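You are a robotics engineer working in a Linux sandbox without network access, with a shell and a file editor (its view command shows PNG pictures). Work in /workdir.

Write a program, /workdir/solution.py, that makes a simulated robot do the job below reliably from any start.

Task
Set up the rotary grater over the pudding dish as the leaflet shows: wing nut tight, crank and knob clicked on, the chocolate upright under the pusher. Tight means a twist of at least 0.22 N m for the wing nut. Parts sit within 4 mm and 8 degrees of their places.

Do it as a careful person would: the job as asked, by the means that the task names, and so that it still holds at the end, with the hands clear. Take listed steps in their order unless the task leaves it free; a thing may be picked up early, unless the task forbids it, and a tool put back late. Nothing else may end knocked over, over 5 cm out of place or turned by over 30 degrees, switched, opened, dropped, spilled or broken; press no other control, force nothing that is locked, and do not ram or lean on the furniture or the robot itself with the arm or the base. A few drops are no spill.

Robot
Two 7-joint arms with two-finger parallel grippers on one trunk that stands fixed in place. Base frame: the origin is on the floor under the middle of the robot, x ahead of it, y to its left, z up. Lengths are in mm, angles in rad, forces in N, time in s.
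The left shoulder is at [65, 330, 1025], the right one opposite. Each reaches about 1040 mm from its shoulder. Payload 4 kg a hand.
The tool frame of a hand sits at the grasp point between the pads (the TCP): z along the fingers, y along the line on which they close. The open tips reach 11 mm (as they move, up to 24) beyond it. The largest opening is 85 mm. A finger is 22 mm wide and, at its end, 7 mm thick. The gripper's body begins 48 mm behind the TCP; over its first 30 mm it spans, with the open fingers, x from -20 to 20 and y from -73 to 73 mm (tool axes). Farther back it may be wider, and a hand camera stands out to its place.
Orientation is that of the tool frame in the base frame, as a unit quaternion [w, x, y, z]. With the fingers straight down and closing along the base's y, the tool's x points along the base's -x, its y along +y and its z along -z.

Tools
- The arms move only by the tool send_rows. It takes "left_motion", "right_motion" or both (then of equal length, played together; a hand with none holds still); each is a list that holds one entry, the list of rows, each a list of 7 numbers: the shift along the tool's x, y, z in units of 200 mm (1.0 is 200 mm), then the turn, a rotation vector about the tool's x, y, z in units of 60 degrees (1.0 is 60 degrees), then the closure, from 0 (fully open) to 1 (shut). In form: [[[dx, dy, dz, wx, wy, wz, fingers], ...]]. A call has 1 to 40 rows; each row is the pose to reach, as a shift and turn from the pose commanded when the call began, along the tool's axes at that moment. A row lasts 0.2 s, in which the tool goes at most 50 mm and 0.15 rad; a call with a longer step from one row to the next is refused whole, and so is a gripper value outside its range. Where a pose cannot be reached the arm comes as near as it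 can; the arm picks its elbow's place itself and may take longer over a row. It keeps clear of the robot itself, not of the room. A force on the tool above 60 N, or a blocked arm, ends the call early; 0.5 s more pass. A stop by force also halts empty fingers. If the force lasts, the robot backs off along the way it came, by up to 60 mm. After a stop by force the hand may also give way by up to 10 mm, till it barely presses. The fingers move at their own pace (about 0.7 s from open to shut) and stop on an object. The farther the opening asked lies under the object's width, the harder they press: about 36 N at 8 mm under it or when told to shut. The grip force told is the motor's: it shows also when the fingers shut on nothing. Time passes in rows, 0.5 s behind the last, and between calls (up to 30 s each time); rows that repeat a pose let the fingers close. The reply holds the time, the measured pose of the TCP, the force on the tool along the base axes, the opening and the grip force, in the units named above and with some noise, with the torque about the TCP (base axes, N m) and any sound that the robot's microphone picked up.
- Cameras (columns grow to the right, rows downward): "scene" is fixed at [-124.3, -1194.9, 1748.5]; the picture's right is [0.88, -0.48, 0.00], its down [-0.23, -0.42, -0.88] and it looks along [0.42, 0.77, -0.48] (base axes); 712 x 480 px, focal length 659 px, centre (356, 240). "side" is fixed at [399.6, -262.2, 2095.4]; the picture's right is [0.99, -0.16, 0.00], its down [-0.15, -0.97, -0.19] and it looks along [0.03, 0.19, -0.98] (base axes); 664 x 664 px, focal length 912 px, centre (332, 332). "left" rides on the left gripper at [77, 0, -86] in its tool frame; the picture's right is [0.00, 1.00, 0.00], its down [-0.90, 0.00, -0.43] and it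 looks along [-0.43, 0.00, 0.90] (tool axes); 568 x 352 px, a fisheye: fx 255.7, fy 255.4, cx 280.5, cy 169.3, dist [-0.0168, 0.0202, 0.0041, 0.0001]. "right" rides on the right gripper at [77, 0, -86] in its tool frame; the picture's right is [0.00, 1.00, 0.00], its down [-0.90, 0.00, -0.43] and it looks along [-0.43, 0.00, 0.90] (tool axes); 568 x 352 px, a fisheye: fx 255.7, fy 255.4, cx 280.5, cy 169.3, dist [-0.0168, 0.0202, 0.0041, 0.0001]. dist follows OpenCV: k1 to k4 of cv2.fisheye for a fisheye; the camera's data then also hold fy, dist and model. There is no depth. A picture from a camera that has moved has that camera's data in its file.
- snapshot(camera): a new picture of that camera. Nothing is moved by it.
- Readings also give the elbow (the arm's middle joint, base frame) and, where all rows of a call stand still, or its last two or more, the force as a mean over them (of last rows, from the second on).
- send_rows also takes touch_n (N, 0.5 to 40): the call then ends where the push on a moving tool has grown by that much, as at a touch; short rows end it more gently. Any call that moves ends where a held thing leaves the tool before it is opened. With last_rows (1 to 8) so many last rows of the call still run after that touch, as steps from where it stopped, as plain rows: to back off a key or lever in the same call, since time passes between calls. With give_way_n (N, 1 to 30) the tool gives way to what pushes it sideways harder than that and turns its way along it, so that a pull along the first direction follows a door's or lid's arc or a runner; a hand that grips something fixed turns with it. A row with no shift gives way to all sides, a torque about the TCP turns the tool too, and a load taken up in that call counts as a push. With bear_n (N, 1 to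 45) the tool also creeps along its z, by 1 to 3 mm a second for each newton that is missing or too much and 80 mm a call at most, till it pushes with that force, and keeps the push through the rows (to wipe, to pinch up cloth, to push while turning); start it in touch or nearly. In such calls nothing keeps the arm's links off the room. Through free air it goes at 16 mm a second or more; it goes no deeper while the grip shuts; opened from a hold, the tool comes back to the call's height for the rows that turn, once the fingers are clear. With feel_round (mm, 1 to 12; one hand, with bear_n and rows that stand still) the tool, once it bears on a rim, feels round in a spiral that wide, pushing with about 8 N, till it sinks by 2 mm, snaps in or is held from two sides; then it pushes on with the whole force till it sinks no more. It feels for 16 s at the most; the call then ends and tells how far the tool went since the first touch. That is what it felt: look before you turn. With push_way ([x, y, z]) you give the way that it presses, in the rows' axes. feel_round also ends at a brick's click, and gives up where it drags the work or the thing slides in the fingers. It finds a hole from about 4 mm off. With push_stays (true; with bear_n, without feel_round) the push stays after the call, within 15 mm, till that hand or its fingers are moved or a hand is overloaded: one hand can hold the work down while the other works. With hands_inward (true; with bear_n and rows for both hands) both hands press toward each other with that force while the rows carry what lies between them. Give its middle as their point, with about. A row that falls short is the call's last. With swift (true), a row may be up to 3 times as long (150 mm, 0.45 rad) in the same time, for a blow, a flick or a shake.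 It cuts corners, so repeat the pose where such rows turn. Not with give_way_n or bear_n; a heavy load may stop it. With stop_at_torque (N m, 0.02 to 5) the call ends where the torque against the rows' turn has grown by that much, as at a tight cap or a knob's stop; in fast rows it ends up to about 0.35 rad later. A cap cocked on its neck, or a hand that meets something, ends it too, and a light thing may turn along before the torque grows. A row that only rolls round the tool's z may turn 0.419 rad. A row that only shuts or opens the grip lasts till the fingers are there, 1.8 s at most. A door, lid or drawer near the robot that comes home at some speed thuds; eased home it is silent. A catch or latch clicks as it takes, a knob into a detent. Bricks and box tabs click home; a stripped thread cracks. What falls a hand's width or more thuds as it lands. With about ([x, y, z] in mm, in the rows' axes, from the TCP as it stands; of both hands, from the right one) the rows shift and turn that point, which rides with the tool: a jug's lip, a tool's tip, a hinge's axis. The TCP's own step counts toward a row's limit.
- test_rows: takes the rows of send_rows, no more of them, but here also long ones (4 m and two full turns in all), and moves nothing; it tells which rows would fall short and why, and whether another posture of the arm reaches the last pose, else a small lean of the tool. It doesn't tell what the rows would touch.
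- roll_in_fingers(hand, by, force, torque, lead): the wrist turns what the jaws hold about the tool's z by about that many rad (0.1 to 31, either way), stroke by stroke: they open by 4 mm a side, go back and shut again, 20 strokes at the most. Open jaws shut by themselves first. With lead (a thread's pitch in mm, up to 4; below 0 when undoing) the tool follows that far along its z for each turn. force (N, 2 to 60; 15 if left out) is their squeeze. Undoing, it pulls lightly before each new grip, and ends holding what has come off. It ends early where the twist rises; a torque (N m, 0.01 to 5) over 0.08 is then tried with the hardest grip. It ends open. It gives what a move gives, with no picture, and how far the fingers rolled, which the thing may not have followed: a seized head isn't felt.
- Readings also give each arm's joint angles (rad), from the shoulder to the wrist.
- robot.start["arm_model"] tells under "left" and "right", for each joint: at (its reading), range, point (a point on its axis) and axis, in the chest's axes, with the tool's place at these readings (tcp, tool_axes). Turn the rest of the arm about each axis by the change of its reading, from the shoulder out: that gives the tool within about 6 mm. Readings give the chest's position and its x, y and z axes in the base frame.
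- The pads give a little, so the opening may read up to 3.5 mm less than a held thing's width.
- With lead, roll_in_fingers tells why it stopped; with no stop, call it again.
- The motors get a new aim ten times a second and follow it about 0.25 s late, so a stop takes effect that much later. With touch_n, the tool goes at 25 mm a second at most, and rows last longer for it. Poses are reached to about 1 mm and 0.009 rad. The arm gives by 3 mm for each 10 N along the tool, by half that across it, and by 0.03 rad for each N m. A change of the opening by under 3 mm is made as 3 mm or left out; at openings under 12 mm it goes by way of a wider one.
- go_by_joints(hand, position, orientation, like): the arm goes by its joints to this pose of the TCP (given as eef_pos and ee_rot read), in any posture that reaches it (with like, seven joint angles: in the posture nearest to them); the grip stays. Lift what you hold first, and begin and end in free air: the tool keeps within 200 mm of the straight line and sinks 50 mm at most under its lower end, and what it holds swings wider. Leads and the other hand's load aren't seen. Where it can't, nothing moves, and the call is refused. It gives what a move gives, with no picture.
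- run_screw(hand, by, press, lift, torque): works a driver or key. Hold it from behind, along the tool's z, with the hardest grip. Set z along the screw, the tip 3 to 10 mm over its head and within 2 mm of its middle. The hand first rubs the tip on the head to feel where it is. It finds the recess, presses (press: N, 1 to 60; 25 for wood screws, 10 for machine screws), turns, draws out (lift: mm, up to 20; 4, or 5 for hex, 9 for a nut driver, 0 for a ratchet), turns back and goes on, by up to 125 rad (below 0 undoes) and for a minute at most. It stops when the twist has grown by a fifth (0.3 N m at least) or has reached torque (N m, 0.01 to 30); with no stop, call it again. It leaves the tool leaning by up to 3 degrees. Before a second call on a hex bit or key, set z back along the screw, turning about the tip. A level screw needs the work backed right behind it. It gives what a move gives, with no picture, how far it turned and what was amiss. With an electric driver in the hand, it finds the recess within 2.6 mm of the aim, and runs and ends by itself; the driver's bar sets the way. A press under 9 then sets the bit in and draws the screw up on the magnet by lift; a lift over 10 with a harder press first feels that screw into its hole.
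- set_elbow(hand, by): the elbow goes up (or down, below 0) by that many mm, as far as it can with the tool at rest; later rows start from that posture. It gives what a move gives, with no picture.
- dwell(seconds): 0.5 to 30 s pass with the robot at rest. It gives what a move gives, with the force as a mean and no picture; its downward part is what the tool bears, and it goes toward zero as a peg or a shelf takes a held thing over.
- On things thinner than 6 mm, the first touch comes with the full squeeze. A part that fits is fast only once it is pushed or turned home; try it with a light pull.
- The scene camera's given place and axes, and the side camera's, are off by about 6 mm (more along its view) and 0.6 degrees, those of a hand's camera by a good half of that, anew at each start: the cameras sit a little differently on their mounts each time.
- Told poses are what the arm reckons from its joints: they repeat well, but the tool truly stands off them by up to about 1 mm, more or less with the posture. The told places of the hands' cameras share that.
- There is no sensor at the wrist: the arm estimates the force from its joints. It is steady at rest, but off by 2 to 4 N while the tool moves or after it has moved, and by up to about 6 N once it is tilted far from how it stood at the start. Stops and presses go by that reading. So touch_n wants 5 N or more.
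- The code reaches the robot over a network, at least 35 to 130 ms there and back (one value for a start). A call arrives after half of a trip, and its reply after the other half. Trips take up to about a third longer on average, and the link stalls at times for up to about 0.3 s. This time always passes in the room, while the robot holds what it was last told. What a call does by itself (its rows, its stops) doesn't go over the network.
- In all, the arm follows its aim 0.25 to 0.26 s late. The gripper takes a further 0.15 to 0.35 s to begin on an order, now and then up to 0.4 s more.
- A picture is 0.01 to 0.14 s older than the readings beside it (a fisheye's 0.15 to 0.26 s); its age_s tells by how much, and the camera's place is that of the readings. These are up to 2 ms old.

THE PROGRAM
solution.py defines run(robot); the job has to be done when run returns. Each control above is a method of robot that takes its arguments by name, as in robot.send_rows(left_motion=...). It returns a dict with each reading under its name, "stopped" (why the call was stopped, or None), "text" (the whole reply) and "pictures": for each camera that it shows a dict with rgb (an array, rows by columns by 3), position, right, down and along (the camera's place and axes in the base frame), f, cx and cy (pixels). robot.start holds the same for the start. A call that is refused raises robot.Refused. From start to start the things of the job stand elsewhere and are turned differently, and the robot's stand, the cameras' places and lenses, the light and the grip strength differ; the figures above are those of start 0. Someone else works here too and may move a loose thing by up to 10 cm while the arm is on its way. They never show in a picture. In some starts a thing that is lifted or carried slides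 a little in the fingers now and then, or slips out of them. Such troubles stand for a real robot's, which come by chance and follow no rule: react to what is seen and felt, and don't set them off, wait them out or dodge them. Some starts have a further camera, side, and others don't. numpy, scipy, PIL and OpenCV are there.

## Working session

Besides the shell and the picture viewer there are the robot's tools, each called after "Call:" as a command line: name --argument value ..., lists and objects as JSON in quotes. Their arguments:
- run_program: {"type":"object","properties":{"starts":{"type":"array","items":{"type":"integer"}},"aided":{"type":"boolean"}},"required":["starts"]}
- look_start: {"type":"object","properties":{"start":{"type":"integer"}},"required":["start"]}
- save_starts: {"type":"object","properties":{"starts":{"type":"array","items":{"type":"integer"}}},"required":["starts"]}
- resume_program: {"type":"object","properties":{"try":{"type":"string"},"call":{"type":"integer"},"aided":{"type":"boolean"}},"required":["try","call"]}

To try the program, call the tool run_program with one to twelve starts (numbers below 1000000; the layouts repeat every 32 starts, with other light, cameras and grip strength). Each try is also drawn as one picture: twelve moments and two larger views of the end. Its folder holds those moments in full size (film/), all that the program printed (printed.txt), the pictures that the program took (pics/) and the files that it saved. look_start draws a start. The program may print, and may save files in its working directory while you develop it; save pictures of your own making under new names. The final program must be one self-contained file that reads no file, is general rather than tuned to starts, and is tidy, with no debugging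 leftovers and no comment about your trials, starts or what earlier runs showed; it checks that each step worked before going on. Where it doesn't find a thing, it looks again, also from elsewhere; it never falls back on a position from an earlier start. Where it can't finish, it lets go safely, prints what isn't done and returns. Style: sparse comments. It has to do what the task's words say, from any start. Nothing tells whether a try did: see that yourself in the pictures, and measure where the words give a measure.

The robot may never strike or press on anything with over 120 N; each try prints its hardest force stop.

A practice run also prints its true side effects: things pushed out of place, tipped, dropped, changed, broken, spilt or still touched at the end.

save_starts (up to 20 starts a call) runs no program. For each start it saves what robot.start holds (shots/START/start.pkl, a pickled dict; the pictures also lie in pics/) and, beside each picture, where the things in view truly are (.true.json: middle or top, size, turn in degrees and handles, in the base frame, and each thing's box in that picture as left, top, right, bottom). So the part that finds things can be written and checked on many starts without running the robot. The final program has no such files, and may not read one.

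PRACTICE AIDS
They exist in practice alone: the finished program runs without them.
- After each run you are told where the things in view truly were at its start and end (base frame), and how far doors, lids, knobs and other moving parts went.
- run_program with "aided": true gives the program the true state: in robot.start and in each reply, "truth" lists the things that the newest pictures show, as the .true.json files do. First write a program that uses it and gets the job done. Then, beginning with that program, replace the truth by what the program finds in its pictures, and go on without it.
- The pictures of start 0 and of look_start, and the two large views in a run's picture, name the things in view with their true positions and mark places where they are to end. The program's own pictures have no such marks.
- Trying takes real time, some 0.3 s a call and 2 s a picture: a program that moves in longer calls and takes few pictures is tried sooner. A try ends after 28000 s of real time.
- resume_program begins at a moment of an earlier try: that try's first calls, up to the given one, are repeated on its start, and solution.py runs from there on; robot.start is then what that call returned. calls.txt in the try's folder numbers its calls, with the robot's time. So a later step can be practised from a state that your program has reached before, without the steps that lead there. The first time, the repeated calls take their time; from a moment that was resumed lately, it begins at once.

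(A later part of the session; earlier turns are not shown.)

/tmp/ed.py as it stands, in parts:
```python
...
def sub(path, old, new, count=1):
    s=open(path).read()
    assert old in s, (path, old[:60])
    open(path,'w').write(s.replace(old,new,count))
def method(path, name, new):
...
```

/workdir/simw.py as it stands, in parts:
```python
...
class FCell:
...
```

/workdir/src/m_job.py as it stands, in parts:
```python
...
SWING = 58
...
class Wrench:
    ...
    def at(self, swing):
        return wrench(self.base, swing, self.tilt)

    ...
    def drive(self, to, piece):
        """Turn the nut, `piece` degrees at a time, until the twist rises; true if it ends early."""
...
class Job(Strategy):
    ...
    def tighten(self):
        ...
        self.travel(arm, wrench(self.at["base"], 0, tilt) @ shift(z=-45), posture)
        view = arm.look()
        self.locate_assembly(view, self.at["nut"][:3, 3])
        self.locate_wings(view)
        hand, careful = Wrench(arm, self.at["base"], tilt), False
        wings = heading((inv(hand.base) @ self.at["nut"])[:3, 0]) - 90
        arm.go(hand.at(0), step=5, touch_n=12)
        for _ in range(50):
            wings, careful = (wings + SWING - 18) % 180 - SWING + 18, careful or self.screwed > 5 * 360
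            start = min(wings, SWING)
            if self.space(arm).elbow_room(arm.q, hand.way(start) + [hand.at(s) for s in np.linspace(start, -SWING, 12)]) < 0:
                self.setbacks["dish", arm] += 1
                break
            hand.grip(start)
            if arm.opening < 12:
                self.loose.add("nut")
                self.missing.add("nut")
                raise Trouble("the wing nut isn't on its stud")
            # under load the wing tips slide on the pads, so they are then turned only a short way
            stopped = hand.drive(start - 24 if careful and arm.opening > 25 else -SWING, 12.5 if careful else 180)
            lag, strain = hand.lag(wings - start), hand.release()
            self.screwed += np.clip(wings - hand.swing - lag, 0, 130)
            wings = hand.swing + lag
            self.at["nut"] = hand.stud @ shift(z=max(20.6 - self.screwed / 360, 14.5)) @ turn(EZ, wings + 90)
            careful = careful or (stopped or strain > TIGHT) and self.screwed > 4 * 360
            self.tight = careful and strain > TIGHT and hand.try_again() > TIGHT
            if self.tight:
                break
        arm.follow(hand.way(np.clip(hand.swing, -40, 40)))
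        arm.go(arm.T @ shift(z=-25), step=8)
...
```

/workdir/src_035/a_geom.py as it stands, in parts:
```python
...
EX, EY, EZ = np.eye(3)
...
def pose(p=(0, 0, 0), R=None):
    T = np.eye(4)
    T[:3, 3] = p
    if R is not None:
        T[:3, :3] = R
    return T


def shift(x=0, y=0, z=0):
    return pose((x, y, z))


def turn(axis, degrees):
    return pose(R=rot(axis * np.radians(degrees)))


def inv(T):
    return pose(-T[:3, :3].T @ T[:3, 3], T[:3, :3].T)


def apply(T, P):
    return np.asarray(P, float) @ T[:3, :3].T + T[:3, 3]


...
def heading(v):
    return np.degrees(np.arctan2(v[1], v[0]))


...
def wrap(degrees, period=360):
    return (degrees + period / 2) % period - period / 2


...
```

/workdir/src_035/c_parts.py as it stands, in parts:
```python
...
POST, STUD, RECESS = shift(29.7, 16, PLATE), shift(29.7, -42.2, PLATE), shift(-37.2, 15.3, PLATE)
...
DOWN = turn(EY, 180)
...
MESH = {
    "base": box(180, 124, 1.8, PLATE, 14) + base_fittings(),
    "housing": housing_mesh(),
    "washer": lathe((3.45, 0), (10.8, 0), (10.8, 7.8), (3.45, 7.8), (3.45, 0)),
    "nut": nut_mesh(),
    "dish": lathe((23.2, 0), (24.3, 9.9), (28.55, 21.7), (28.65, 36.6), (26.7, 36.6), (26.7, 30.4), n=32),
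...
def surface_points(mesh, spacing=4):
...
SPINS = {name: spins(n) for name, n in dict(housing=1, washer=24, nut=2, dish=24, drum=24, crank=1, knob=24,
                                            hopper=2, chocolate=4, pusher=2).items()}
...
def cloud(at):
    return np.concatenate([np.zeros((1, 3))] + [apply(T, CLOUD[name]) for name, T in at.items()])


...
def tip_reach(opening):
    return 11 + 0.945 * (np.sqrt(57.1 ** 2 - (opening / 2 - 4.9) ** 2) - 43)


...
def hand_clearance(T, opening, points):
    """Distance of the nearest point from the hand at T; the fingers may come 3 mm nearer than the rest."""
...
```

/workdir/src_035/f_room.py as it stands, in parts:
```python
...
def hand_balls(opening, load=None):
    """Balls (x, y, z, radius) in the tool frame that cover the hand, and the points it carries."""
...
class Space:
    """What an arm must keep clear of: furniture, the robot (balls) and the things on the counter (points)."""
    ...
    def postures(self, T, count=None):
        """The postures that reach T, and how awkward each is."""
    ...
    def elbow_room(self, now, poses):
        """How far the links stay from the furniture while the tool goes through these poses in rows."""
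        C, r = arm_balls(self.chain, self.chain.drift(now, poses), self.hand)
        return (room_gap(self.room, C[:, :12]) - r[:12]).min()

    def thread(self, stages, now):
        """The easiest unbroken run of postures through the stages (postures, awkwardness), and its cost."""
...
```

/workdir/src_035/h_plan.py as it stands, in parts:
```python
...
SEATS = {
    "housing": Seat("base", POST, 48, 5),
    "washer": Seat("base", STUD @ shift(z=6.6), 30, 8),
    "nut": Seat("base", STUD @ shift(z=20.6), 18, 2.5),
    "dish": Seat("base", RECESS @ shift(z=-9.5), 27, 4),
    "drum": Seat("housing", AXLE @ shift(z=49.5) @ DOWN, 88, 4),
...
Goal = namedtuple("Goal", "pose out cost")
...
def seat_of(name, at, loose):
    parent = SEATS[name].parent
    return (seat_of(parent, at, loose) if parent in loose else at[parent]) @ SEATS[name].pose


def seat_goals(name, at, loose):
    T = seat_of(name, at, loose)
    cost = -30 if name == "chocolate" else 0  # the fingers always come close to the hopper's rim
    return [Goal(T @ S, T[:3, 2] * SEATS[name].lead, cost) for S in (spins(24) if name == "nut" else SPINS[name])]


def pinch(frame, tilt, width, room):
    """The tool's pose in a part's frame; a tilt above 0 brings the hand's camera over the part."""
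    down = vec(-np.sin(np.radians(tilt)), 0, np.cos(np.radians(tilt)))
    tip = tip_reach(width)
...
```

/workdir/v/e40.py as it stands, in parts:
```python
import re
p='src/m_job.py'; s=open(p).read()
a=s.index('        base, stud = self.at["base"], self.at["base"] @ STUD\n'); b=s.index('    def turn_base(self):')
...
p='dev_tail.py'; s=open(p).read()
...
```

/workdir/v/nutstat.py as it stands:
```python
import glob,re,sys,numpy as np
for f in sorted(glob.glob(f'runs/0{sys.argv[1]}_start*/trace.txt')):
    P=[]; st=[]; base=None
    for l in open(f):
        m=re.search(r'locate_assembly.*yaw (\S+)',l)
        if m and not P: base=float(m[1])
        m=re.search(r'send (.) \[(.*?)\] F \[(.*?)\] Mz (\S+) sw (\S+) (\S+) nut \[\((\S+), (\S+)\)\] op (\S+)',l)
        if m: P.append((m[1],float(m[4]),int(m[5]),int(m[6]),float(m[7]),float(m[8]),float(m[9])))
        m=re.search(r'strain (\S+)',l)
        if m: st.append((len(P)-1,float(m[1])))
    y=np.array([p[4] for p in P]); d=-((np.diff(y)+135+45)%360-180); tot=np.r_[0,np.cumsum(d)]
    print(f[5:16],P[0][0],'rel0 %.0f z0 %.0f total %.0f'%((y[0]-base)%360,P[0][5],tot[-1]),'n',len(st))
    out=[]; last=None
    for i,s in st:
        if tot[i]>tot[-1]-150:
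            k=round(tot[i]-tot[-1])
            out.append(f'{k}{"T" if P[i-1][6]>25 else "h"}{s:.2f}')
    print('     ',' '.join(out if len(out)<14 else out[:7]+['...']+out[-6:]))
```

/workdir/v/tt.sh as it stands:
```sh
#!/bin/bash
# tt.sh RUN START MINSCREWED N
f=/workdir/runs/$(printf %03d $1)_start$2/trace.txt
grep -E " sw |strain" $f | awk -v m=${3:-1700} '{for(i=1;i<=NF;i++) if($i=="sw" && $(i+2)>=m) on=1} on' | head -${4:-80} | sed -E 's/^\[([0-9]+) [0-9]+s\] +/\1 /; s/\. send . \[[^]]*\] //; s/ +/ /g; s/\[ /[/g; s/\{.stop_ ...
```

```bash
cd /workdir && cat > v/span.py <<'EOF'
from simw import *
from multiprocessing import Pool
def wr(base,swing,tilt):
    c=7.5*(np.tan(np.radians(tilt))-1/np.tan(np.radians(tilt)))
    return base@STUD@shift(z=15.3)@turn(EZ,swing-90)@DOWN@shift(x=c)@turn(EY,tilt)@shift(11,0,-tip_reach(16))
if len(sys.argv)==1:
    for f in (wrench,wr):
        for t in (45,55):
            T=inv(STUD)@f(np.eye(4),0,t); print(f.__name__,t,[apply(T,(x,0,tip_reach(16))).round(1) for x in (-11,11)],T[:3,2].round(2))
    base=shift(z=900); P=apply(base@POST,surface_points(MESH['housing'],1.5)); P=P[P[:,2]>926]
    for tilt in (50,55,60,65): print(tilt,[f'{s}:{min(hand_clearance(wr(base,s,tilt),op,P) for op in (16,46)):.0f}' for s in (-82,-78,-74,-70,-66,-62,62,66,70,74,78,82)])
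    sys.exit()
def one(k):
    c=FCell(k); at=dict(c.at); base=at['base']
    if abs(wrap(heading(base[:3,0])+90))>35: base=at['base']=pose(base[:3,3])@turn(EZ,-90)
    at['housing']=base@POST
    points=cloud({n:T for n,T in at.items() if n not in('nut','washer','base')}); out=[]
    for arm in c.arms:
        space=Space(arm.chain,hand_balls(46),c.room,np.zeros((0,4)),points)
        for tilt,lo,hi in ((50,-68,62),(55,-74,66),(60,-78,62),(60,-66,74)):
            sw=np.r_[np.linspace(0,hi,3),np.linspace(hi,lo,6)[1:]]
            poses=[wr(base,0,tilt)@shift(z=-45)]+[wr(base,s,tilt) for s in sw]
            st=[space.postures(T,14) for T in poses]
            Q,cost=space.thread(st,st[0][0][0]) if len(st[0][0]) else (None,np.inf)
            free=min(hand_clearance(T,46,points) for T in poses)
            er=space.elbow_room(Q[0],[wr(base,(hi+lo)/2+(hi-lo)/2*np.sin(a),tilt) for a in np.arange(0,11,np.pi/10)]) if Q and cost<np.inf else 0
            out.append(f'{arm.side[0]} {cost:3.0f}/{free:2.0f}/{min(er,99):2.0f}')
    return f'{k:2d} {base[:2,3].round()} {heading(base[:3,0]):.0f} '+' | '.join(out)
with Pool(8) as p:
    for r in p.imap(one,range(32)): print(r,flush=True)
EOF
./py v/span.py; nproc; OMP_NUM_THREADS=1 ./py v/span.py 1
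```

```text
wrench 45 [array([-0. , -3.9, 15.4]), array([-0. , 11.7, 31. ])] [-0.    0.71 -0.71]
wrench 55 [array([-0. , -3.6, 14.8]), array([-0. ,  9. , 32.8])] [-0.    0.82 -0.57]
wr 45 [array([-0. , -0. , 15.3]), array([-0. , 15.6, 30.9])] [-0.    0.71 -0.71]
wr 55 [array([-0. ,  5.5, 15.3]), array([-0. , 18.1, 33.3])] [-0.    0.82 -0.57]
50 ['-82:-5', '-78:-5', '-74:-5', '-70:2', '-66:5', '-62:7', '62:4', '66:2', '70:-5', '74:-5', '78:-5', '82:-5']
55 ['-82:-5', '-78:-5', '-74:1', '-70:3', '-66:6', '-62:9', '62:6', '66:4', '70:1', '74:-5', '78:-5', '82:-5']
60 ['-82:-5', '-78:1', '-74:3', '-70:5', '-66:8', '-62:10', '62:8', '66:6', '70:3', '74:0', '78:-5', '82:-5']
65 ['-82:-5', '-78:3', '-74:5', '-70:7', '-66:9', '-62:9', '62:9', '66:7', '70:5', '74:2', '78:-5', '82:-5']
2
 0 [499. -32.] -90 r inf/ 3/ 0 | r inf/ 1/ 0 | r inf/ 2/ 0 | r inf/ 1/ 0 | l inf/ 3/ 0 | l inf/ 1/ 0 | l inf/ 2/ 0 | l inf/ 1/ 0
 1 [531. -82.] -91 r inf/ 3/ 0 | r inf/ 1/ 0 | r inf/ 2/ 0 | r inf/ 1/ 0 | l inf/ 3/ 0 | l inf/ 1/ 0 | l inf/ 2/ 0 | l inf/ 1/ 0
 2 [549.  18.] -90 r inf/ 3/ 0 | r inf/ 1/ 0 | r inf/ 2/ 0 | r inf/ 1/ 0 | l inf/ 3/ 0 | l inf/ 1/ 0 | l inf/ 2/ 0 | l inf/ 1/ 0
 3 [511.  71.] -95 r inf/ 3/ 0 | r inf/ 1/ 0 | r inf/ 2/ 0 | r inf/ 1/ 0 | l inf/ 3/ 0 | l inf/ 1/ 0 | l inf/ 2/ 0 | l inf/ 1/ 0
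 4 [586.   7.] -98 r inf/ 3/ 0 | r inf/ 1/ 0 | r inf/ 2/ 0 | r inf/ 1/ 0 | l inf/ 3/ 0 | l inf/ 1/ 0 | l inf/ 2/ 0 | l inf/ 1/ 0
 5 [477. 141.] -84 r inf/ 3/ 0 | r inf/ 1/ 0 | r inf/-5/ 0 | r inf/-5/ 0 | l inf/ 3/ 0 | l inf/ 1/ 0 | l inf/-5/ 0 | l inf/-5/ 0
 6 [629.  56.] -87 r inf/ 2/ 0 | r inf/ 0/ 0 | r inf/-5/ 0 | r inf/-5/ 0 | l  21/ 2/-76 | l inf/ 0/ 0 | l inf/-5/ 0 | l inf/-5/ 0
 7 [536.  57.] -84 r inf/ 3/ 0 | r inf/ 1/ 0 | r inf/ 2/ 0 | r inf/ 1/ 0 | l inf/ 3/ 0 | l inf/ 1/ 0 | l inf/ 2/ 0 | l inf/ 1/ 0
 8 [554. -70.] -89 r inf/ 3/ 0 | r inf/ 1/ 0 | r inf/ 2/ 0 | r inf/ 1/ 0 | l inf/ 3/ 0 | l inf/ 1/ 0 | l inf/ 2/ 0 | l inf/ 1/ 0
 9 [520. -47.] -88 r inf/ 3/ 0 | r inf/ 1/ 0 | r inf/ 2/ 0 | r inf/ 1/ 0 | l inf/ 3/ 0 | l inf/ 1/ 0 | l inf/ 2/ 0 | l inf/ 1/ 0
10 [518.  18.] -90 r inf/ 3/ 0 | r inf/ 1/ 0 | r inf/ 2/ 0 | r inf/ 1/ 0 | l inf/ 3/ 0 | l inf/ 1/ 0 | l inf/ 2/ 0 | l inf/ 1/ 0
11 [487.  20.] -89 r inf/ 3/ 0 | r inf/ 1/ 0 | r inf/ 2/ 0 | r inf/ 1/ 0 | l inf/ 3/ 0 | l inf/ 1/ 0 | l inf/ 2/ 0 | l inf/ 1/ 0
12 [499. 118.] -90 r inf/ 3/ 0 | r inf/ 1/ 0 | r inf/ 2/ 0 | r inf/ 1/ 0 | l inf/ 3/ 0 | l inf/ 1/ 0 | l inf/ 2/ 0 | l inf/ 1/ 0
13 [499.  18.] -90 r inf/ 3/ 0 | r inf/ 1/ 0 | r inf/ 2/ 0 | r inf/ 1/ 0 | l inf/ 3/ 0 | l inf/ 1/ 0 | l inf/ 2/ 0 | l inf/ 1/ 0
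14 [528.  22.] -90 r inf/ 3/ 0 | r inf/ 1/ 0 | r inf/ 2/ 0 | r inf/ 1/ 0 | l inf/ 3/ 0 | l inf/ 1/ 0 | l inf/ 2/ 0 | l inf/ 1/ 0
15 [496.   2.] -89 r  26/ 3/19 | r inf/ 1/ 0 | r inf/ 2/ 0 | r inf/ 1/ 0 | l inf/ 3/ 0 | l inf/ 1/ 0 | l inf/ 2/ 0 | l inf/ 1/ 0
16 [475.  16.] -94 r inf/ 3/ 0 | r inf/ 1/ 0 | r inf/ 2/ 0 | r inf/ 1/ 0 | l inf/ 3/ 0 | l inf/ 1/ 0 | l inf/ 2/ 0 | l inf/ 1/ 0
17 [504.  15.] -88 r inf/ 3/ 0 | r inf/ 1/ 0 | r inf/ 2/ 0 | r inf/ 1/ 0 | l inf/ 3/ 0 | l inf/ 1/ 0 | l inf/ 2/ 0 | l inf/ 1/ 0
18 [599. -82.] -90 r inf/ 3/ 0 | r inf/ 1/ 0 | r inf/ 2/ 0 | r inf/ 1/ 0 | l inf/ 3/ 0 | l inf/ 1/ 0 | l inf/ 2/ 0 | l inf/ 1/ 0
19 [499.  18.] -90 r inf/ 3/ 0 | r inf/ 1/ 0 | r inf/ 2/ 0 | r inf/ 1/ 0 | l inf/ 3/ 0 | l inf/ 1/ 0 | l inf/ 2/ 0 | l inf/ 1/ 0
20 [551. 105.] -87 r inf/ 3/ 0 | r inf/ 1/ 0 | r inf/ 2/ 0 | r inf/ 1/ 0 | l  26/ 3/-95 | l inf/ 1/ 0 | l inf/ 2/ 0 | l inf/ 1/ 0
21 [475.   1.] -100 r inf/ 3/ 0 | r inf/ 1/ 0 | r inf/ 2/ 0 | r inf/ 1/ 0 | l inf/ 3/ 0 | l inf/ 1/ 0 | l inf/ 2/ 0 | l inf/ 1/ 0
22 [488.  19.] -89 r inf/ 3/ 0 | r inf/ 1/ 0 | r inf/ 2/ 0 | r inf/ 1/ 0 | l inf/ 3/ 0 | l inf/ 1/ 0 | l inf/ 2/ 0 | l inf/ 1/ 0
23 [508.   0.] -90 r  25/ 3/19 | r inf/ 1/ 0 | r inf/ 2/ 0 | r inf/ 1/ 0 | l inf/ 3/ 0 | l inf/ 1/ 0 | l inf/ 2/ 0 | l inf/ 1/ 0
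24 [549.  68.] -90 r inf/ 3/ 0 | r inf/ 1/ 0 | r inf/ 2/ 0 | r inf/ 1/ 0 | l inf/ 3/ 0 | l inf/ 1/ 0 | l inf/ 2/ 0 | l inf/ 1/ 0
25 [560.  69.] -92 r inf/ 3/ 0 | r inf/ 1/ 0 | r inf/ 2/ 0 | r inf/ 1/ 0 | l inf/ 3/ 0 | l inf/ 1/ 0 | l inf/ 2/ 0 | l inf/ 1/ 0
26 [473.  69.] -90 r inf/ 3/ 0 | r inf/ 1/ 0 | r inf/ 2/ 0 | r inf/ 1/ 0 | l inf/ 3/ 0 | l inf/ 1/ 0 | l inf/ 2/ 0 | l inf/ 1/ 0
27 [549.  18.] -90 r inf/ 0/ 0 | r inf/-5/ 0 | r inf/-5/ 0 | r inf/-5/ 0 | l inf/ 0/ 0 | l inf/-5/ 0 | l inf/-5/ 0 | l inf/-5/ 0
28 [561.  77.] -86 r inf/ 3/ 0 | r inf/ 1/ 0 | r inf/ 2/ 0 | r inf/ 1/ 0 | l inf/ 3/ 0 | l inf/ 1/ 0 | l inf/ 2/ 0 | l inf/ 1/ 0
29 [ 476. -101.] -75 r inf/ 3/ 0 | r inf/ 1/ 0 | r inf/ 2/ 0 | r inf/ 1/ 0 | l inf/ 3/ 0 | l inf/ 1/ 0 | l inf/ 2/ 0 | l inf/ 1/ 0
30 [498.  86.] -91 r  20/ 3/30 | r inf/ 1/ 0 | r inf/ 2/ 0 | r inf/ 1/ 0 | l inf/ 3/ 0 | l inf/ 1/ 0 | l inf/ 2/ 0 | l inf/ 1/ 0
31 [536. 108.] -90 r inf/ 3/ 0 | r inf/ 1/ 0 | r inf/ 2/ 0 | r inf/ 1/ 0 | l inf/ 3/ 0 | l inf/ 1/ 0 | l inf/ 2/ 0 | l inf/ 1/ 0
```

```bash
cd /workdir
cat > v/e41.py <<'EOF'
from ed import *
method('src/h_plan.py','seat_goals','''
def seat_goals(name, at, loose):
    T = seat_of(name, at, loose)
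    cost = -30 if name == "chocolate" else 0  # the fingers always come close to the hopper's rim
    ways = [(S, cost) for S in SPINS[name]]
    if name == "nut":  # it bottoms after whole turns, and has to do so where the fingers can bear on its wings' faces
        ways = [(S @ turn(EZ, a), 15 * (abs(a) > 45)) for S in SPINS[name] for a in range(-60, 61, 15)]
    return [Goal(T @ S, T[:3, 2] * SEATS[name].lead, cost) for S, cost in ways]
''')
sub('src/m_job.py','careful or self.screwed > 5 * 360','careful or self.screwed > 5.2 * 360')
sub('src/m_job.py','''            # under load the wing tips slide on the pads, so they are then turned only a short way
            stopped = hand.drive(start - 24 if careful and arm.opening > 25 else -SWING, 12.5 if careful else 180)
''','''            if careful and arm.opening > 25:  # under load the wing tips slide on the pads
                stopped = hand.drive(start - 24, 6.5)
            else:
                stopped = hand.drive(-SWING, 12.5 if careful else 180)
''')
sub('src/m_job.py','np.clip(wings - hand.swing - lag, 0, 130)','max(wings - hand.swing - lag, 0)')
EOF
./py v/e41.py; W=170 ./tr.sh 36 25 | grep -n -i "knob\|!!" | head -60
```

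```text
12:43 missing {'knob', 'nut', 'chocolate', 'washer'}
14:43 missing {'knob', 'nut', 'chocolate', 'washer'}
15:43 recognise chocolate knob washer nut
17:43 found knob [451.9 81.3 911.4] [1. 0.1 0.1] err [0.9 -0.7 -0.6] tilt 86 yaw 1.0
142:400 next_move knob
143:400 next_move -> <knob right c14 w24 lean 18/20 cam 0.3 n6 to [571.2 -3.6 955.3]> True
144:400 seat <knob right c14 w24 lean 18/20 cam 0.3 n6 to [571.2 -3.6 955.3]>
145:400 take <knob right c14 w24 lean 18/20 cam 0.3 n6 to [571.2 -3.6 955.3]>
146:412 locate knob M(0.94,69.0) True moved [0.4 -0.1 -0.] 0.4deg err [1.3 -0.8 -0.6] tilt 86 yaw 1.0
147:415 !! take Trouble('the fingers have missed the knob')
151:428 recognise base housing drum dish hopper crank pusher chocolate knob washer nut False
152:428 found knob [411.3 148.6 911.4] [1. 0.1 0.1] err [0.2 -0.5 0.4] tilt 86 yaw -57.0
154:428 recognise base housing drum dish hopper crank pusher chocolate knob washer nut True
156:428 recognise base housing drum dish hopper crank pusher chocolate knob washer nut True
159:428 next_move knob
160:428 make_way knob
172:456 next_move knob
173:456 make_way knob
185:484 next_move knob
186:484 next_move -> <knob left c22 w24 lean 18/62 cam -0.2 n8 to [571.2 -3.6 955.3]> True
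187:484 seat <knob left c22 w24 lean 18/62 cam -0.2 n8 to [571.2 -3.6 955.3]>
188:484 take <knob left c22 w24 lean 18/62 cam -0.2 n8 to [571.2 -3.6 955.3]>
189:491 locate knob M(0.73,66.0) True moved [-1.3 0.6 -0.] 1.4deg err [-1. 0.1 0.4] tilt 86 yaw -57.0
190:503 back_drum <knob left c22 w24 lean 18/62 cam -0.2 n8 to [571.2 -3.6 955.3]>
191:511 aim <knob left c22 w24 lean 18/62 cam -0.2 n8 to [571.2 -3.6 955.3]> 
192:513 locate_in_hand knob M(0.67,62.0) 0.67 moved [-1.3 0.5 -0.6] 8.5deg err [-1.2 0.3 -0.9] tilt 89 yaw 176.0
198:527 aim <knob left c22 w24 lean 18/62 cam -0.2 n8 to [571.2 -3.6 955.3]> 
199:529 locate_in_hand knob M(0.53,49.0) 0.30 moved [0. 0. 0.] 0.0deg err [-3.2 2.1 -0.4] tilt 93 yaw 163.0
205:542 aim <knob left c22 w24 lean 18/62 cam -0.2 n8 to [571.2 -3.6 955.3]> 
206:544 locate_in_hand knob M(0.54,51.0) 0.29 moved [0. 0. 0.] 0.0deg err [-3.4 2.4 -1.] tilt 93 yaw 162.0
211:547 aim <knob left c22 w24 lean 18/62 cam -0.2 n8 to [571.2 -3.6 955.3]> 
212:549 locate_in_hand knob M(0.56,53.0) 0.29 moved [0. 0. 0.] 0.0deg err [-3.6 1.8 -0.5] tilt 93 yaw 162.0
217:554 lay_anew knob 
218:554 lay_anew -> <knob left c23 w24 lean 70/25 cam -0.3 n5 to [471.7 -76.8 910.4]>
219:554 set_down <knob left c23 w24 lean 70/25 cam -0.3 n5 to [471.7 -76.8 910.4]>
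220:564 locate_in_hand knob M(0.76,54.0) 0.76 moved [1. -2.3 -4.2] 18.7deg err [-2.2 0.2 -1.7] tilt 73 yaw 140.0
222:572 locate knob M(0.75,61.0) True moved [3.6 -3. -0.] 10.9deg err [-0.3 -0.3 -0.6] tilt 86 yaw 153.0
223:572 !! seat Trouble("the knob doesn't go in")
226:572 next_move knob
227:572 next_move -> <knob right c5 w24 lean 18/21 cam 0.3 n4 to [571.7 -11.9 955.5]> True
228:572 seat <knob right c5 w24 lean 18/21 cam 0.3 n4 to [571.7 -11.9 955.5]>
229:572 take <knob right c5 w24 lean 18/21 cam 0.3 n4 to [571.7 -11.9 955.5]>
230:580 locate knob M(0.93,68.0) True moved [0.7 0.9 -0.] 1.1deg err [0.5 0.6 -0.6] tilt 86 yaw 153.0
231:588 back_drum <knob right c5 w24 lean 18/21 cam 0.3 n4 to [571.7 -11.9 955.5]>
232:594 aim <knob right c5 w24 lean 18/21 cam 0.3 n4 to [571.7 -11.9 955.5]> 
233:596 locate_in_hand knob M(0.95,87.0) 0.95 moved [0.4 -0.1 -0.2] 1.1deg err [0.5 0.3 -0.9] tilt 89 yaw 175.0
241:616 sits knob M(0.90,44.0) moved [0. -0.7 0.1] 0.4deg err [0.7 1.7 -0.7] tilt 90 yaw 178.0
287:712 sits knob M(0.85,35.0) moved [0.3 -0.4 0.2] 0.2deg err [-0.1 1.1 -0.7] tilt 90 yaw 178.0
```

```bash
cd /workdir && ls && cat mk.sh && cat dev_tail.py && wc -l src/*.py && cat dry.py | head -60
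```

```text
crop.py
dev.py
dev_tail.py
dry.py
dryt.py
e1.py
ed.py
exp_drop.py
lay.py
m1.py
m2.py
m3.py
m4.py
m5.py
mk.sh
mkp.sh
mont.py
p1.py
p10.py
p11.py
p12.py
p13.py
p14.py
p15.py
p16.py
p2.py
p3.py
p4.py
p5.py
p6.py
p7.py
p8.py
p9.py
pics
plib.py
py
runs
shots
simw.py
solution.py
src
src_031
src_032
src_035
start0
tr.sh
v
xlib.py
#!/bin/sh
# mk.sh [final | RUNDIR CALL]
cd /workdir
if [ "$1" = final ]; then cat src/[a-z]_*.py > solution.py; exit; fi
cat src/[a-z]_*.py dev_tail.py > solution.py
if [ -n "$1" ]; then echo "RESUME = ('$1', $2)" >> solution.py; fi


# ---- dev logging
import pickle, time, traceback, functools, sys
np.set_printoptions(precision=1, suppress=True, linewidth=220)
_LOG = open('trace.txt', 'w'); _N = [0]; _T0 = time.time(); _JOB = []; _TAG = ['']; _DEPTH = [0]
NAMES={'grater base':'base','grater housing':'housing','thick washer':'washer','pudding dish':'dish','grater drum':'drum','grater hopper':'hopper','chocolate chunk':'chocolate','grater pusher':'pusher','wing nut':'nut','grater crank':'crank','crank knob':'knob','drum rest':'rest'}
CAP = 2700; _TROUBLES = [0]
class _Cap(BaseException): pass
def log(*a):
    print(f'[{_N[0]} {time.time()-_T0:.0f}s]', ' ' * _DEPTH[0], *a, file=_LOG, flush=True)
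def _state(job):
    return dict(at=dict(job.at), loose=set(job.loose), missing=set(job.missing), corner=job.corner, tight=getattr(job,'tight',False), screwed=getattr(job,'screwed',0), moves=Counter(job.detours),
                arms={a.side: (a.mount, a.closure, a.holds, a.held, a.width) for a in job.arms}, n=_N[0])
class _Robot:
    def __init__(s, robot): s.r = robot; s.start = robot.start; s.Refused = robot.Refused
    def __getattr__(s, name):
        def f(**kw):
            if time.time() - _T0 > CAP or _TROUBLES[0] > 6: raise _Cap()
            try: r = getattr(s.r, name)(**kw)
            except s.Refused as e:
                log('REFUSED', name, str(e)[:300]); raise
            _N[0] += 1
            if name in ('send_rows', 'go_by_joints') and _JOB:
                with open('q.pkl', 'ab') as o: pickle.dump((_N[0], _TAG[0], name, kw, {a.side: (a.q, a.T, np.array(r[a.side + '_joint angles']), read_pose(r, a.side), np.array(r[a.side + '_elbow'])) for a in _JOB[0].arms}), o)
            if name == 'snapshot':
                j = _JOB[0]; cam = kw['camera']
                rec = dict(tag=f'{_TAG[0]}@{_N[0]}', cam=cam, pic=r['pictures'][cam], truth=r.get('truth'), left=j.left.T, right=j.right.T, op=(j.left.opening, j.right.opening), mount=getattr(getattr(j, cam, None), 'mount', None), state=_state(j))
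                with open('log.pkl', 'ab') as o: pickle.dump(rec, o)
                s.truth = {NAMES[t['name']]: t for t in r.get('truth') or [] if t['name'] in NAMES}
            else:
                ex = [l for l in r['text'].split('\n') if l.strip() and not l.startswith(('left_','right_','chest','clock','truth','left joints','right joints','stops so far','hardest press'))]
                side = kw.get('hand') or ('left' if 'left_motion' in kw else 'right' if 'right_motion' in kw else None)
                opts = {k: v for k, v in kw.items() if k in ('touch_n', 'feel_round', 'stop_at_torque')}
                for sd in ([side] if side and not ('left_motion' in kw and 'right_motion' in kw) else ['left','right'] if side else []):
                    log('  .', name[:4], sd[0], np.array(r[sd + '_eef_pos']), 'F', np.array(r[sd + '_contact_force']), 'Mz', r[sd + '_moment'][2], *(['sw', round(heading((inv(_JOB[0].at['base']) @ read_pose(r, sd))[:3, 2]) - 90), round(_JOB[0].screwed), 'nut', [(t['yaw'], t['centre'][2]) for t in r.get('truth') or [] if t['name'] == 'wing nut']] if _TAG[0].startswith('tighten') else []), 'op', r[sd + '_opening'], opts or '', ' | '.join(ex)[:260], *(['q', r[sd + '_joint angles']] if 'out of reach' in r['text'] or 'leant' in r['text'] else []))
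                if not side and ex: log('  .', name, ' | '.join(ex)[:260])
            return r
        return f
def _mid(name):
    P = MESH[name].tris.reshape(-1, 3); return (P.min(0) + P.max(0)) / 2
def _err(job, name):
    t = getattr(job.robot, 'truth', {}).get(name)
    return '' if t is None or name not in job.at else f"err {apply(job.at[name], _mid(name)) - t['centre']} tilt {t.get('tilt')} yaw {t.get('yaw')}"
def _show(x):
    if isinstance(x, Plan):
        E = x.goal.pose @ inv(x.held)
        return f'<{x.name} {x.arm.side} c{x.cost:.0f} w{x.width:.0f} lean {lean(x.pick):.0f}/{lean(E):.0f} cam {E[2,0]:.1f} n{len(x.poses)} to {x.goal.pose[:3,3]}>'
    if isinstance(x, Arm): return x.side
    if isinstance(x, Match): return f'M({x.share:.2f},{x.length})'
    if isinstance(x, (str, bool, float, np.floating)): return f'{x:.2f}' if isinstance(x, (float, np.floating)) else str(x)
    if isinstance(x, tuple): return ' '.join(map(_show, x))
    return ''
def _wrap(cls, name, tag=False, quiet=False):
    f = getattr(cls, name)
    @functools.wraps(f)
    def g(self, *a, **k):
        if tag: _TAG[0] = name + '_' + next((x.name if isinstance(x, Plan) else x for x in a if isinstance(x, (Plan, str))), '')
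        if not quiet: log(name, *map(_show, a))
        _TROUBLES[0] += name == 'recover' and _TAG[0] != 'finish'
        if name == 'finish': _TAG[0] = 'finish'
        if name in ('set_down', 'find_missing', 'turn_base'): _EV.append(name + (':' + a[0].name if a else ''))
        if name == 'step':
            with open('steps.pkl', 'ab') as o: pickle.dump(_state(self), o)
        _DEPTH[0] += 1; before = dict(self.at); _BEST[0] = Match(None, 0, 0)
        try: r = f(self, *a, **k)
        except Exception as e:
            _DEPTH[0] -= 1
            if not hasattr(e, 'told'): log('!!', name, repr(e)[:200]); e.told = 1
            raise
        _DEPTH[0] -= 1
        if name == 'locate_crank': log(name, _show(r), 'swing', round(np.degrees(np.arcsin(self.at['crank'][2, 1])), 1), _err(self, 'crank'))
        elif name == 'locate_chocolate':
            t = self.robot.truth; log(name, _show(r), 'true', (vec(*t['chocolate']['centre']) - t['hopper']['centre']) @ self.at['housing'][:3, :3] if 'chocolate' in t and 'hopper' in t else ''); _EV.append(f'choc{r:.1f}')
            if FORCE and self.landings == 0: return 9
        elif name == 'watch':
            if self.missing: log('watch missing', self.missing)
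        elif name == 'shut_in':
            if r: log('shut_in', a[0])
        elif name.startswith('locate') or name == 'sits':
            n = a[1] if name == 'locate' else 'base' if name == 'locate_assembly' else a[1].holds if name == 'locate_in_hand' else 'nut' if name == 'locate_wings' else a[0]
            T = _BEST[0].pose if name == 'sits' and _BEST[0].pose is not None and n != 'chocolate' else self.at[n]
            log(name, n, _show(_BEST[0]), _show(r), 'moved', centre(n, T) - centre(n, before[n]), f'{apart(n, T, before[n])[1]:.1f}deg', _err(self, n))
        elif name == 'recognise':
            for n in self.at:
                if n not in before or before[n] is not self.at[n]: log('   found', n, centre(n, self.at[n]), self.at[n][2, :3], _err(self, n))
            log('   missing', self.missing)
        elif _show(r) and name != 'step': log(name, '->', _show(r))
        return r
    setattr(cls, name, g)
_EV = []; _LAST = [None]; _BEST = [Match(None, 0, 0)]
_fit0 = fit
def fit(*a, **k):
    _LAST[0] = _fit0(*a, **k); _BEST[0] = max(_BEST[0], _LAST[0], key=share); return _LAST[0]
for _n in ('step', 'next_move', 'lay_anew', 'insert', 'click_on', 'let_go', 'recover', 'back_drum', 'recognise', 'nut_postures', 'make_way', 'clear_round', 'finish'):
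    if hasattr(Job, _n): _wrap(Job, _n)
for _n in ('take', 'set_down', 'seat', 'tighten', 'aim', 'find_missing', 'get_bearings', 'turn_base', 'inspect', 'confirm'):
    if hasattr(Job, _n): _wrap(Job, _n, True, _n == 'confirm')
for _n in ('locate', 'locate_assembly', 'locate_in_hand', 'sits', 'locate_crank', 'locate_wings', 'locate_chocolate', 'watch', 'shut_in'): _wrap(Job, _n, quiet=True)
_rel0 = Wrench.release
def _rel(self):
    r = _rel0(self); log('   strain', round(r, 2), 'idle', round(self.idle, 2)); return r
Wrench.release = _rel
_tighten0 = Job.tighten
def _tighten(self):
    _tighten0(self); _EV.append(f'turns{self.screwed/360:.2f}')
    if STOP == 'tighten': raise _Cap()
Job.tighten = _tighten
STOP = None
_init0 = Job.__init__
def _init(self, robot):
    _init0(self, robot); _JOB.append(self)
Job.__init__ = _init
_run0 = run
RESUME = FORCE = UNTIGHT = None
def run(robot):
    if RESUME:
        import glob
        d = glob.glob(f'/workdir/runs/{RESUME[0]}')[0]; S = []
        with open(d + '/steps.pkl', 'rb') as f:
            while f.peek(1): S.append(pickle.load(f))
        st = [s for s in S if s['n'] == RESUME[1]][-1]; _N[0] = st['n']
        robot.start.setdefault('arm_model', pickle.load(open('/workdir/shots/0/start.pkl', 'rb'))['arm_model'])
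        def bearings(job):
            job.at, job.loose, job.missing, job.corner, job.tight, job.detours = (st[k] for k in ('at', 'loose', 'missing', 'corner', 'tight', 'moves'))
            job.tight = job.tight and not UNTIGHT; job.oriented = True; job.room = kitchen(job.corner); job.screwed = st.get('screwed', 0)
            for a in job.arms: a.mount, a.closure, a.holds, a.held, a.width = st['arms'][a.side]
        Job.get_bearings = bearings
    try: _run0(_Robot(robot))
    except _Cap: log('CAP'); print('CAP')
    except Exception:
        log(traceback.format_exc()); print(traceback.format_exc()[-300:])
    try:
        j = _JOB[0]; print('summary', ' '.join(_EV))
    except Exception: pass
    log('END', _JOB[0].reply['clock'], 'loose', _JOB[0].loose); print('calls', _N[0], 'real', round(time.time() - _T0), 'loose', _JOB[0].loose)
   150 src/a_geom.py
   111 src/b_view.py
   162 src/c_parts.py
   262 src/d_see.py
    92 src/e_kin.py
   196 src/f_room.py
    92 src/g_arm.py
   258 src/h_plan.py
   135 src/i_cell.py
   215 src/j_watch.py
   104 src/k_handle.py
   101 src/l_next.py
   407 src/m_job.py
  2285 total
# dry run of the job on truth with a kinematic robot:  dry.py START ...
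from simw import *
import traceback
class Refused(Exception): pass
class Fake:
    Refused=Refused
    def __init__(s,k): s.start=start(k); s.k=k
def dry(k,verbose=False):
    out=[]; t0=time.time(); N=[0]; warn=[]
    class J(Job):
        def get_bearings(s):
            s.corner=vec(396,-312)+stand(k); s.room=kitchen(s.corner); s.at=true_poses(truth(k)); s.reply=dict(s.reply); s.oriented=True; s.missing=set()
            for a in s.arms:
                Q,c=s.space(a,alone=True).postures(pose((150,300*(1 if a is s.left else -1),1150))@turn(EZ,90*(1 if a is s.left else -1))@DOWN); s.setq(a,Q[(c+2*np.linalg.norm(Q-a.q,axis=1)).argmin()])
        def setq(s,a,q,T=None):
            T=a.chain.forward(q)[2][0] if T is None else T
            s.reply[a.side+'_joint angles']=q; s.reply[a.side+'_eef_pos']=T[:3,3]; s.reply[a.side+'_ee_rot']=quaternion(T)
        def call(s,name,**g):
            N[0]+=1; s.reply=dict(s.reply,stopped=None,text='')
            if name=='go_by_joints':
                a=getattr(s,g['hand']); s.setq(a,np.array(g['like']),read_pose({'x_ee_rot':g['orientation'],'x_eef_pos':g['position']},'x'))
            if name=='send_rows':
                for a in s.arms:
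                    rows=g.get(a.side+'_motion')
                    if not rows: continue
                    assert len(rows[0])<=40, 'too many rows'
                    T0=prev=a.T
                    for i,r in enumerate(rows[0]):
                        T=T0@pose(200*vec(*r[:3]),rot(np.radians(60)*vec(*r[3:6]))); far,tu=gap(prev,T); prev=T
                        assert far<50 and tu<8.59,('row too long',far,tu)
                        if i%3 and i<len(rows[0])-1 or far+tu<1e-6 and gap(a.T,T)[0]<1e-3: continue
                        Q=a.chain.inverse(T,np.arange(-170,171,5)); Q=Q[a.chain.slack(Q)>0] if len(Q) else Q
                        d=np.linalg.norm(Q-a.q,axis=1) if len(Q) else np.array([9])
                        if d.min()>1.3: warn.append(f'jump{d.min():.1f}@{out[-1][:12] if out else ""}')
                        s.setq(a,Q[d.argmin()] if len(Q) else a.q,T)
                    s.reply[a.side+'_opening']=max(85*(1-a.closure),s.expect if a.closure>0.99 else 0)
                if len([1 for a in s.arms if a.side+'_motion' in g])==2: s.snapped=True
            for a in s.arms:
                if a.holds: s.at[a.holds]=a.T@a.held
            return s.reply
        def take(s,p): s.expect=p.width; super().take(p)
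        def turn_base(s): s.expect=22; out.append('TURN'); super().turn_base()
        def tighten(s):
            arm,tilt,q=s.nut_postures(); s.park(s.other(arm)); arm.open_to(46); s.travel(arm,wrench(s.at['base'],0,tilt)@shift(z=-45),q)
            for w in (0,30,58,30,0,-30,-58,-40): arm.go(wrench(s.at['base'],w,tilt))
            arm.go(arm.T@shift(z=-25)); s.withdraw(arm); s.tight=True; s.at['nut']=s.at['nut']@shift(z=-6); out.append(f'tight{arm.side[0].upper()}{tilt}')
        def locate(s,*a): return True
        def locate_assembly(s,*a): s.missing.discard('base')
        def locate_in_hand(s,*a): return 1
        def watch(s,*a): pass
        def locate_crank(s,*a): pass
        def confirm(s,*a): pass
        def inspect(s,*a): return False
        def seat(s,p): out.append(show(p) if p.cost>30 else p.name[:3]+p.arm.side[0].upper()); super().seat(p)
        def set_down(s,p): out.append(f'**LAY {show(p)} up{p.goal.pose[2,:3].round(1)}**'); super().set_down(p)
        def recover(s): out.append('TROUBLE'); super().recover()
        def next_move(s,n):
            t=time.time(); r=super().next_move(n)
            if time.time()-t>25: out.append(f'({time.time()-t:.0f}s)')
            return r
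```

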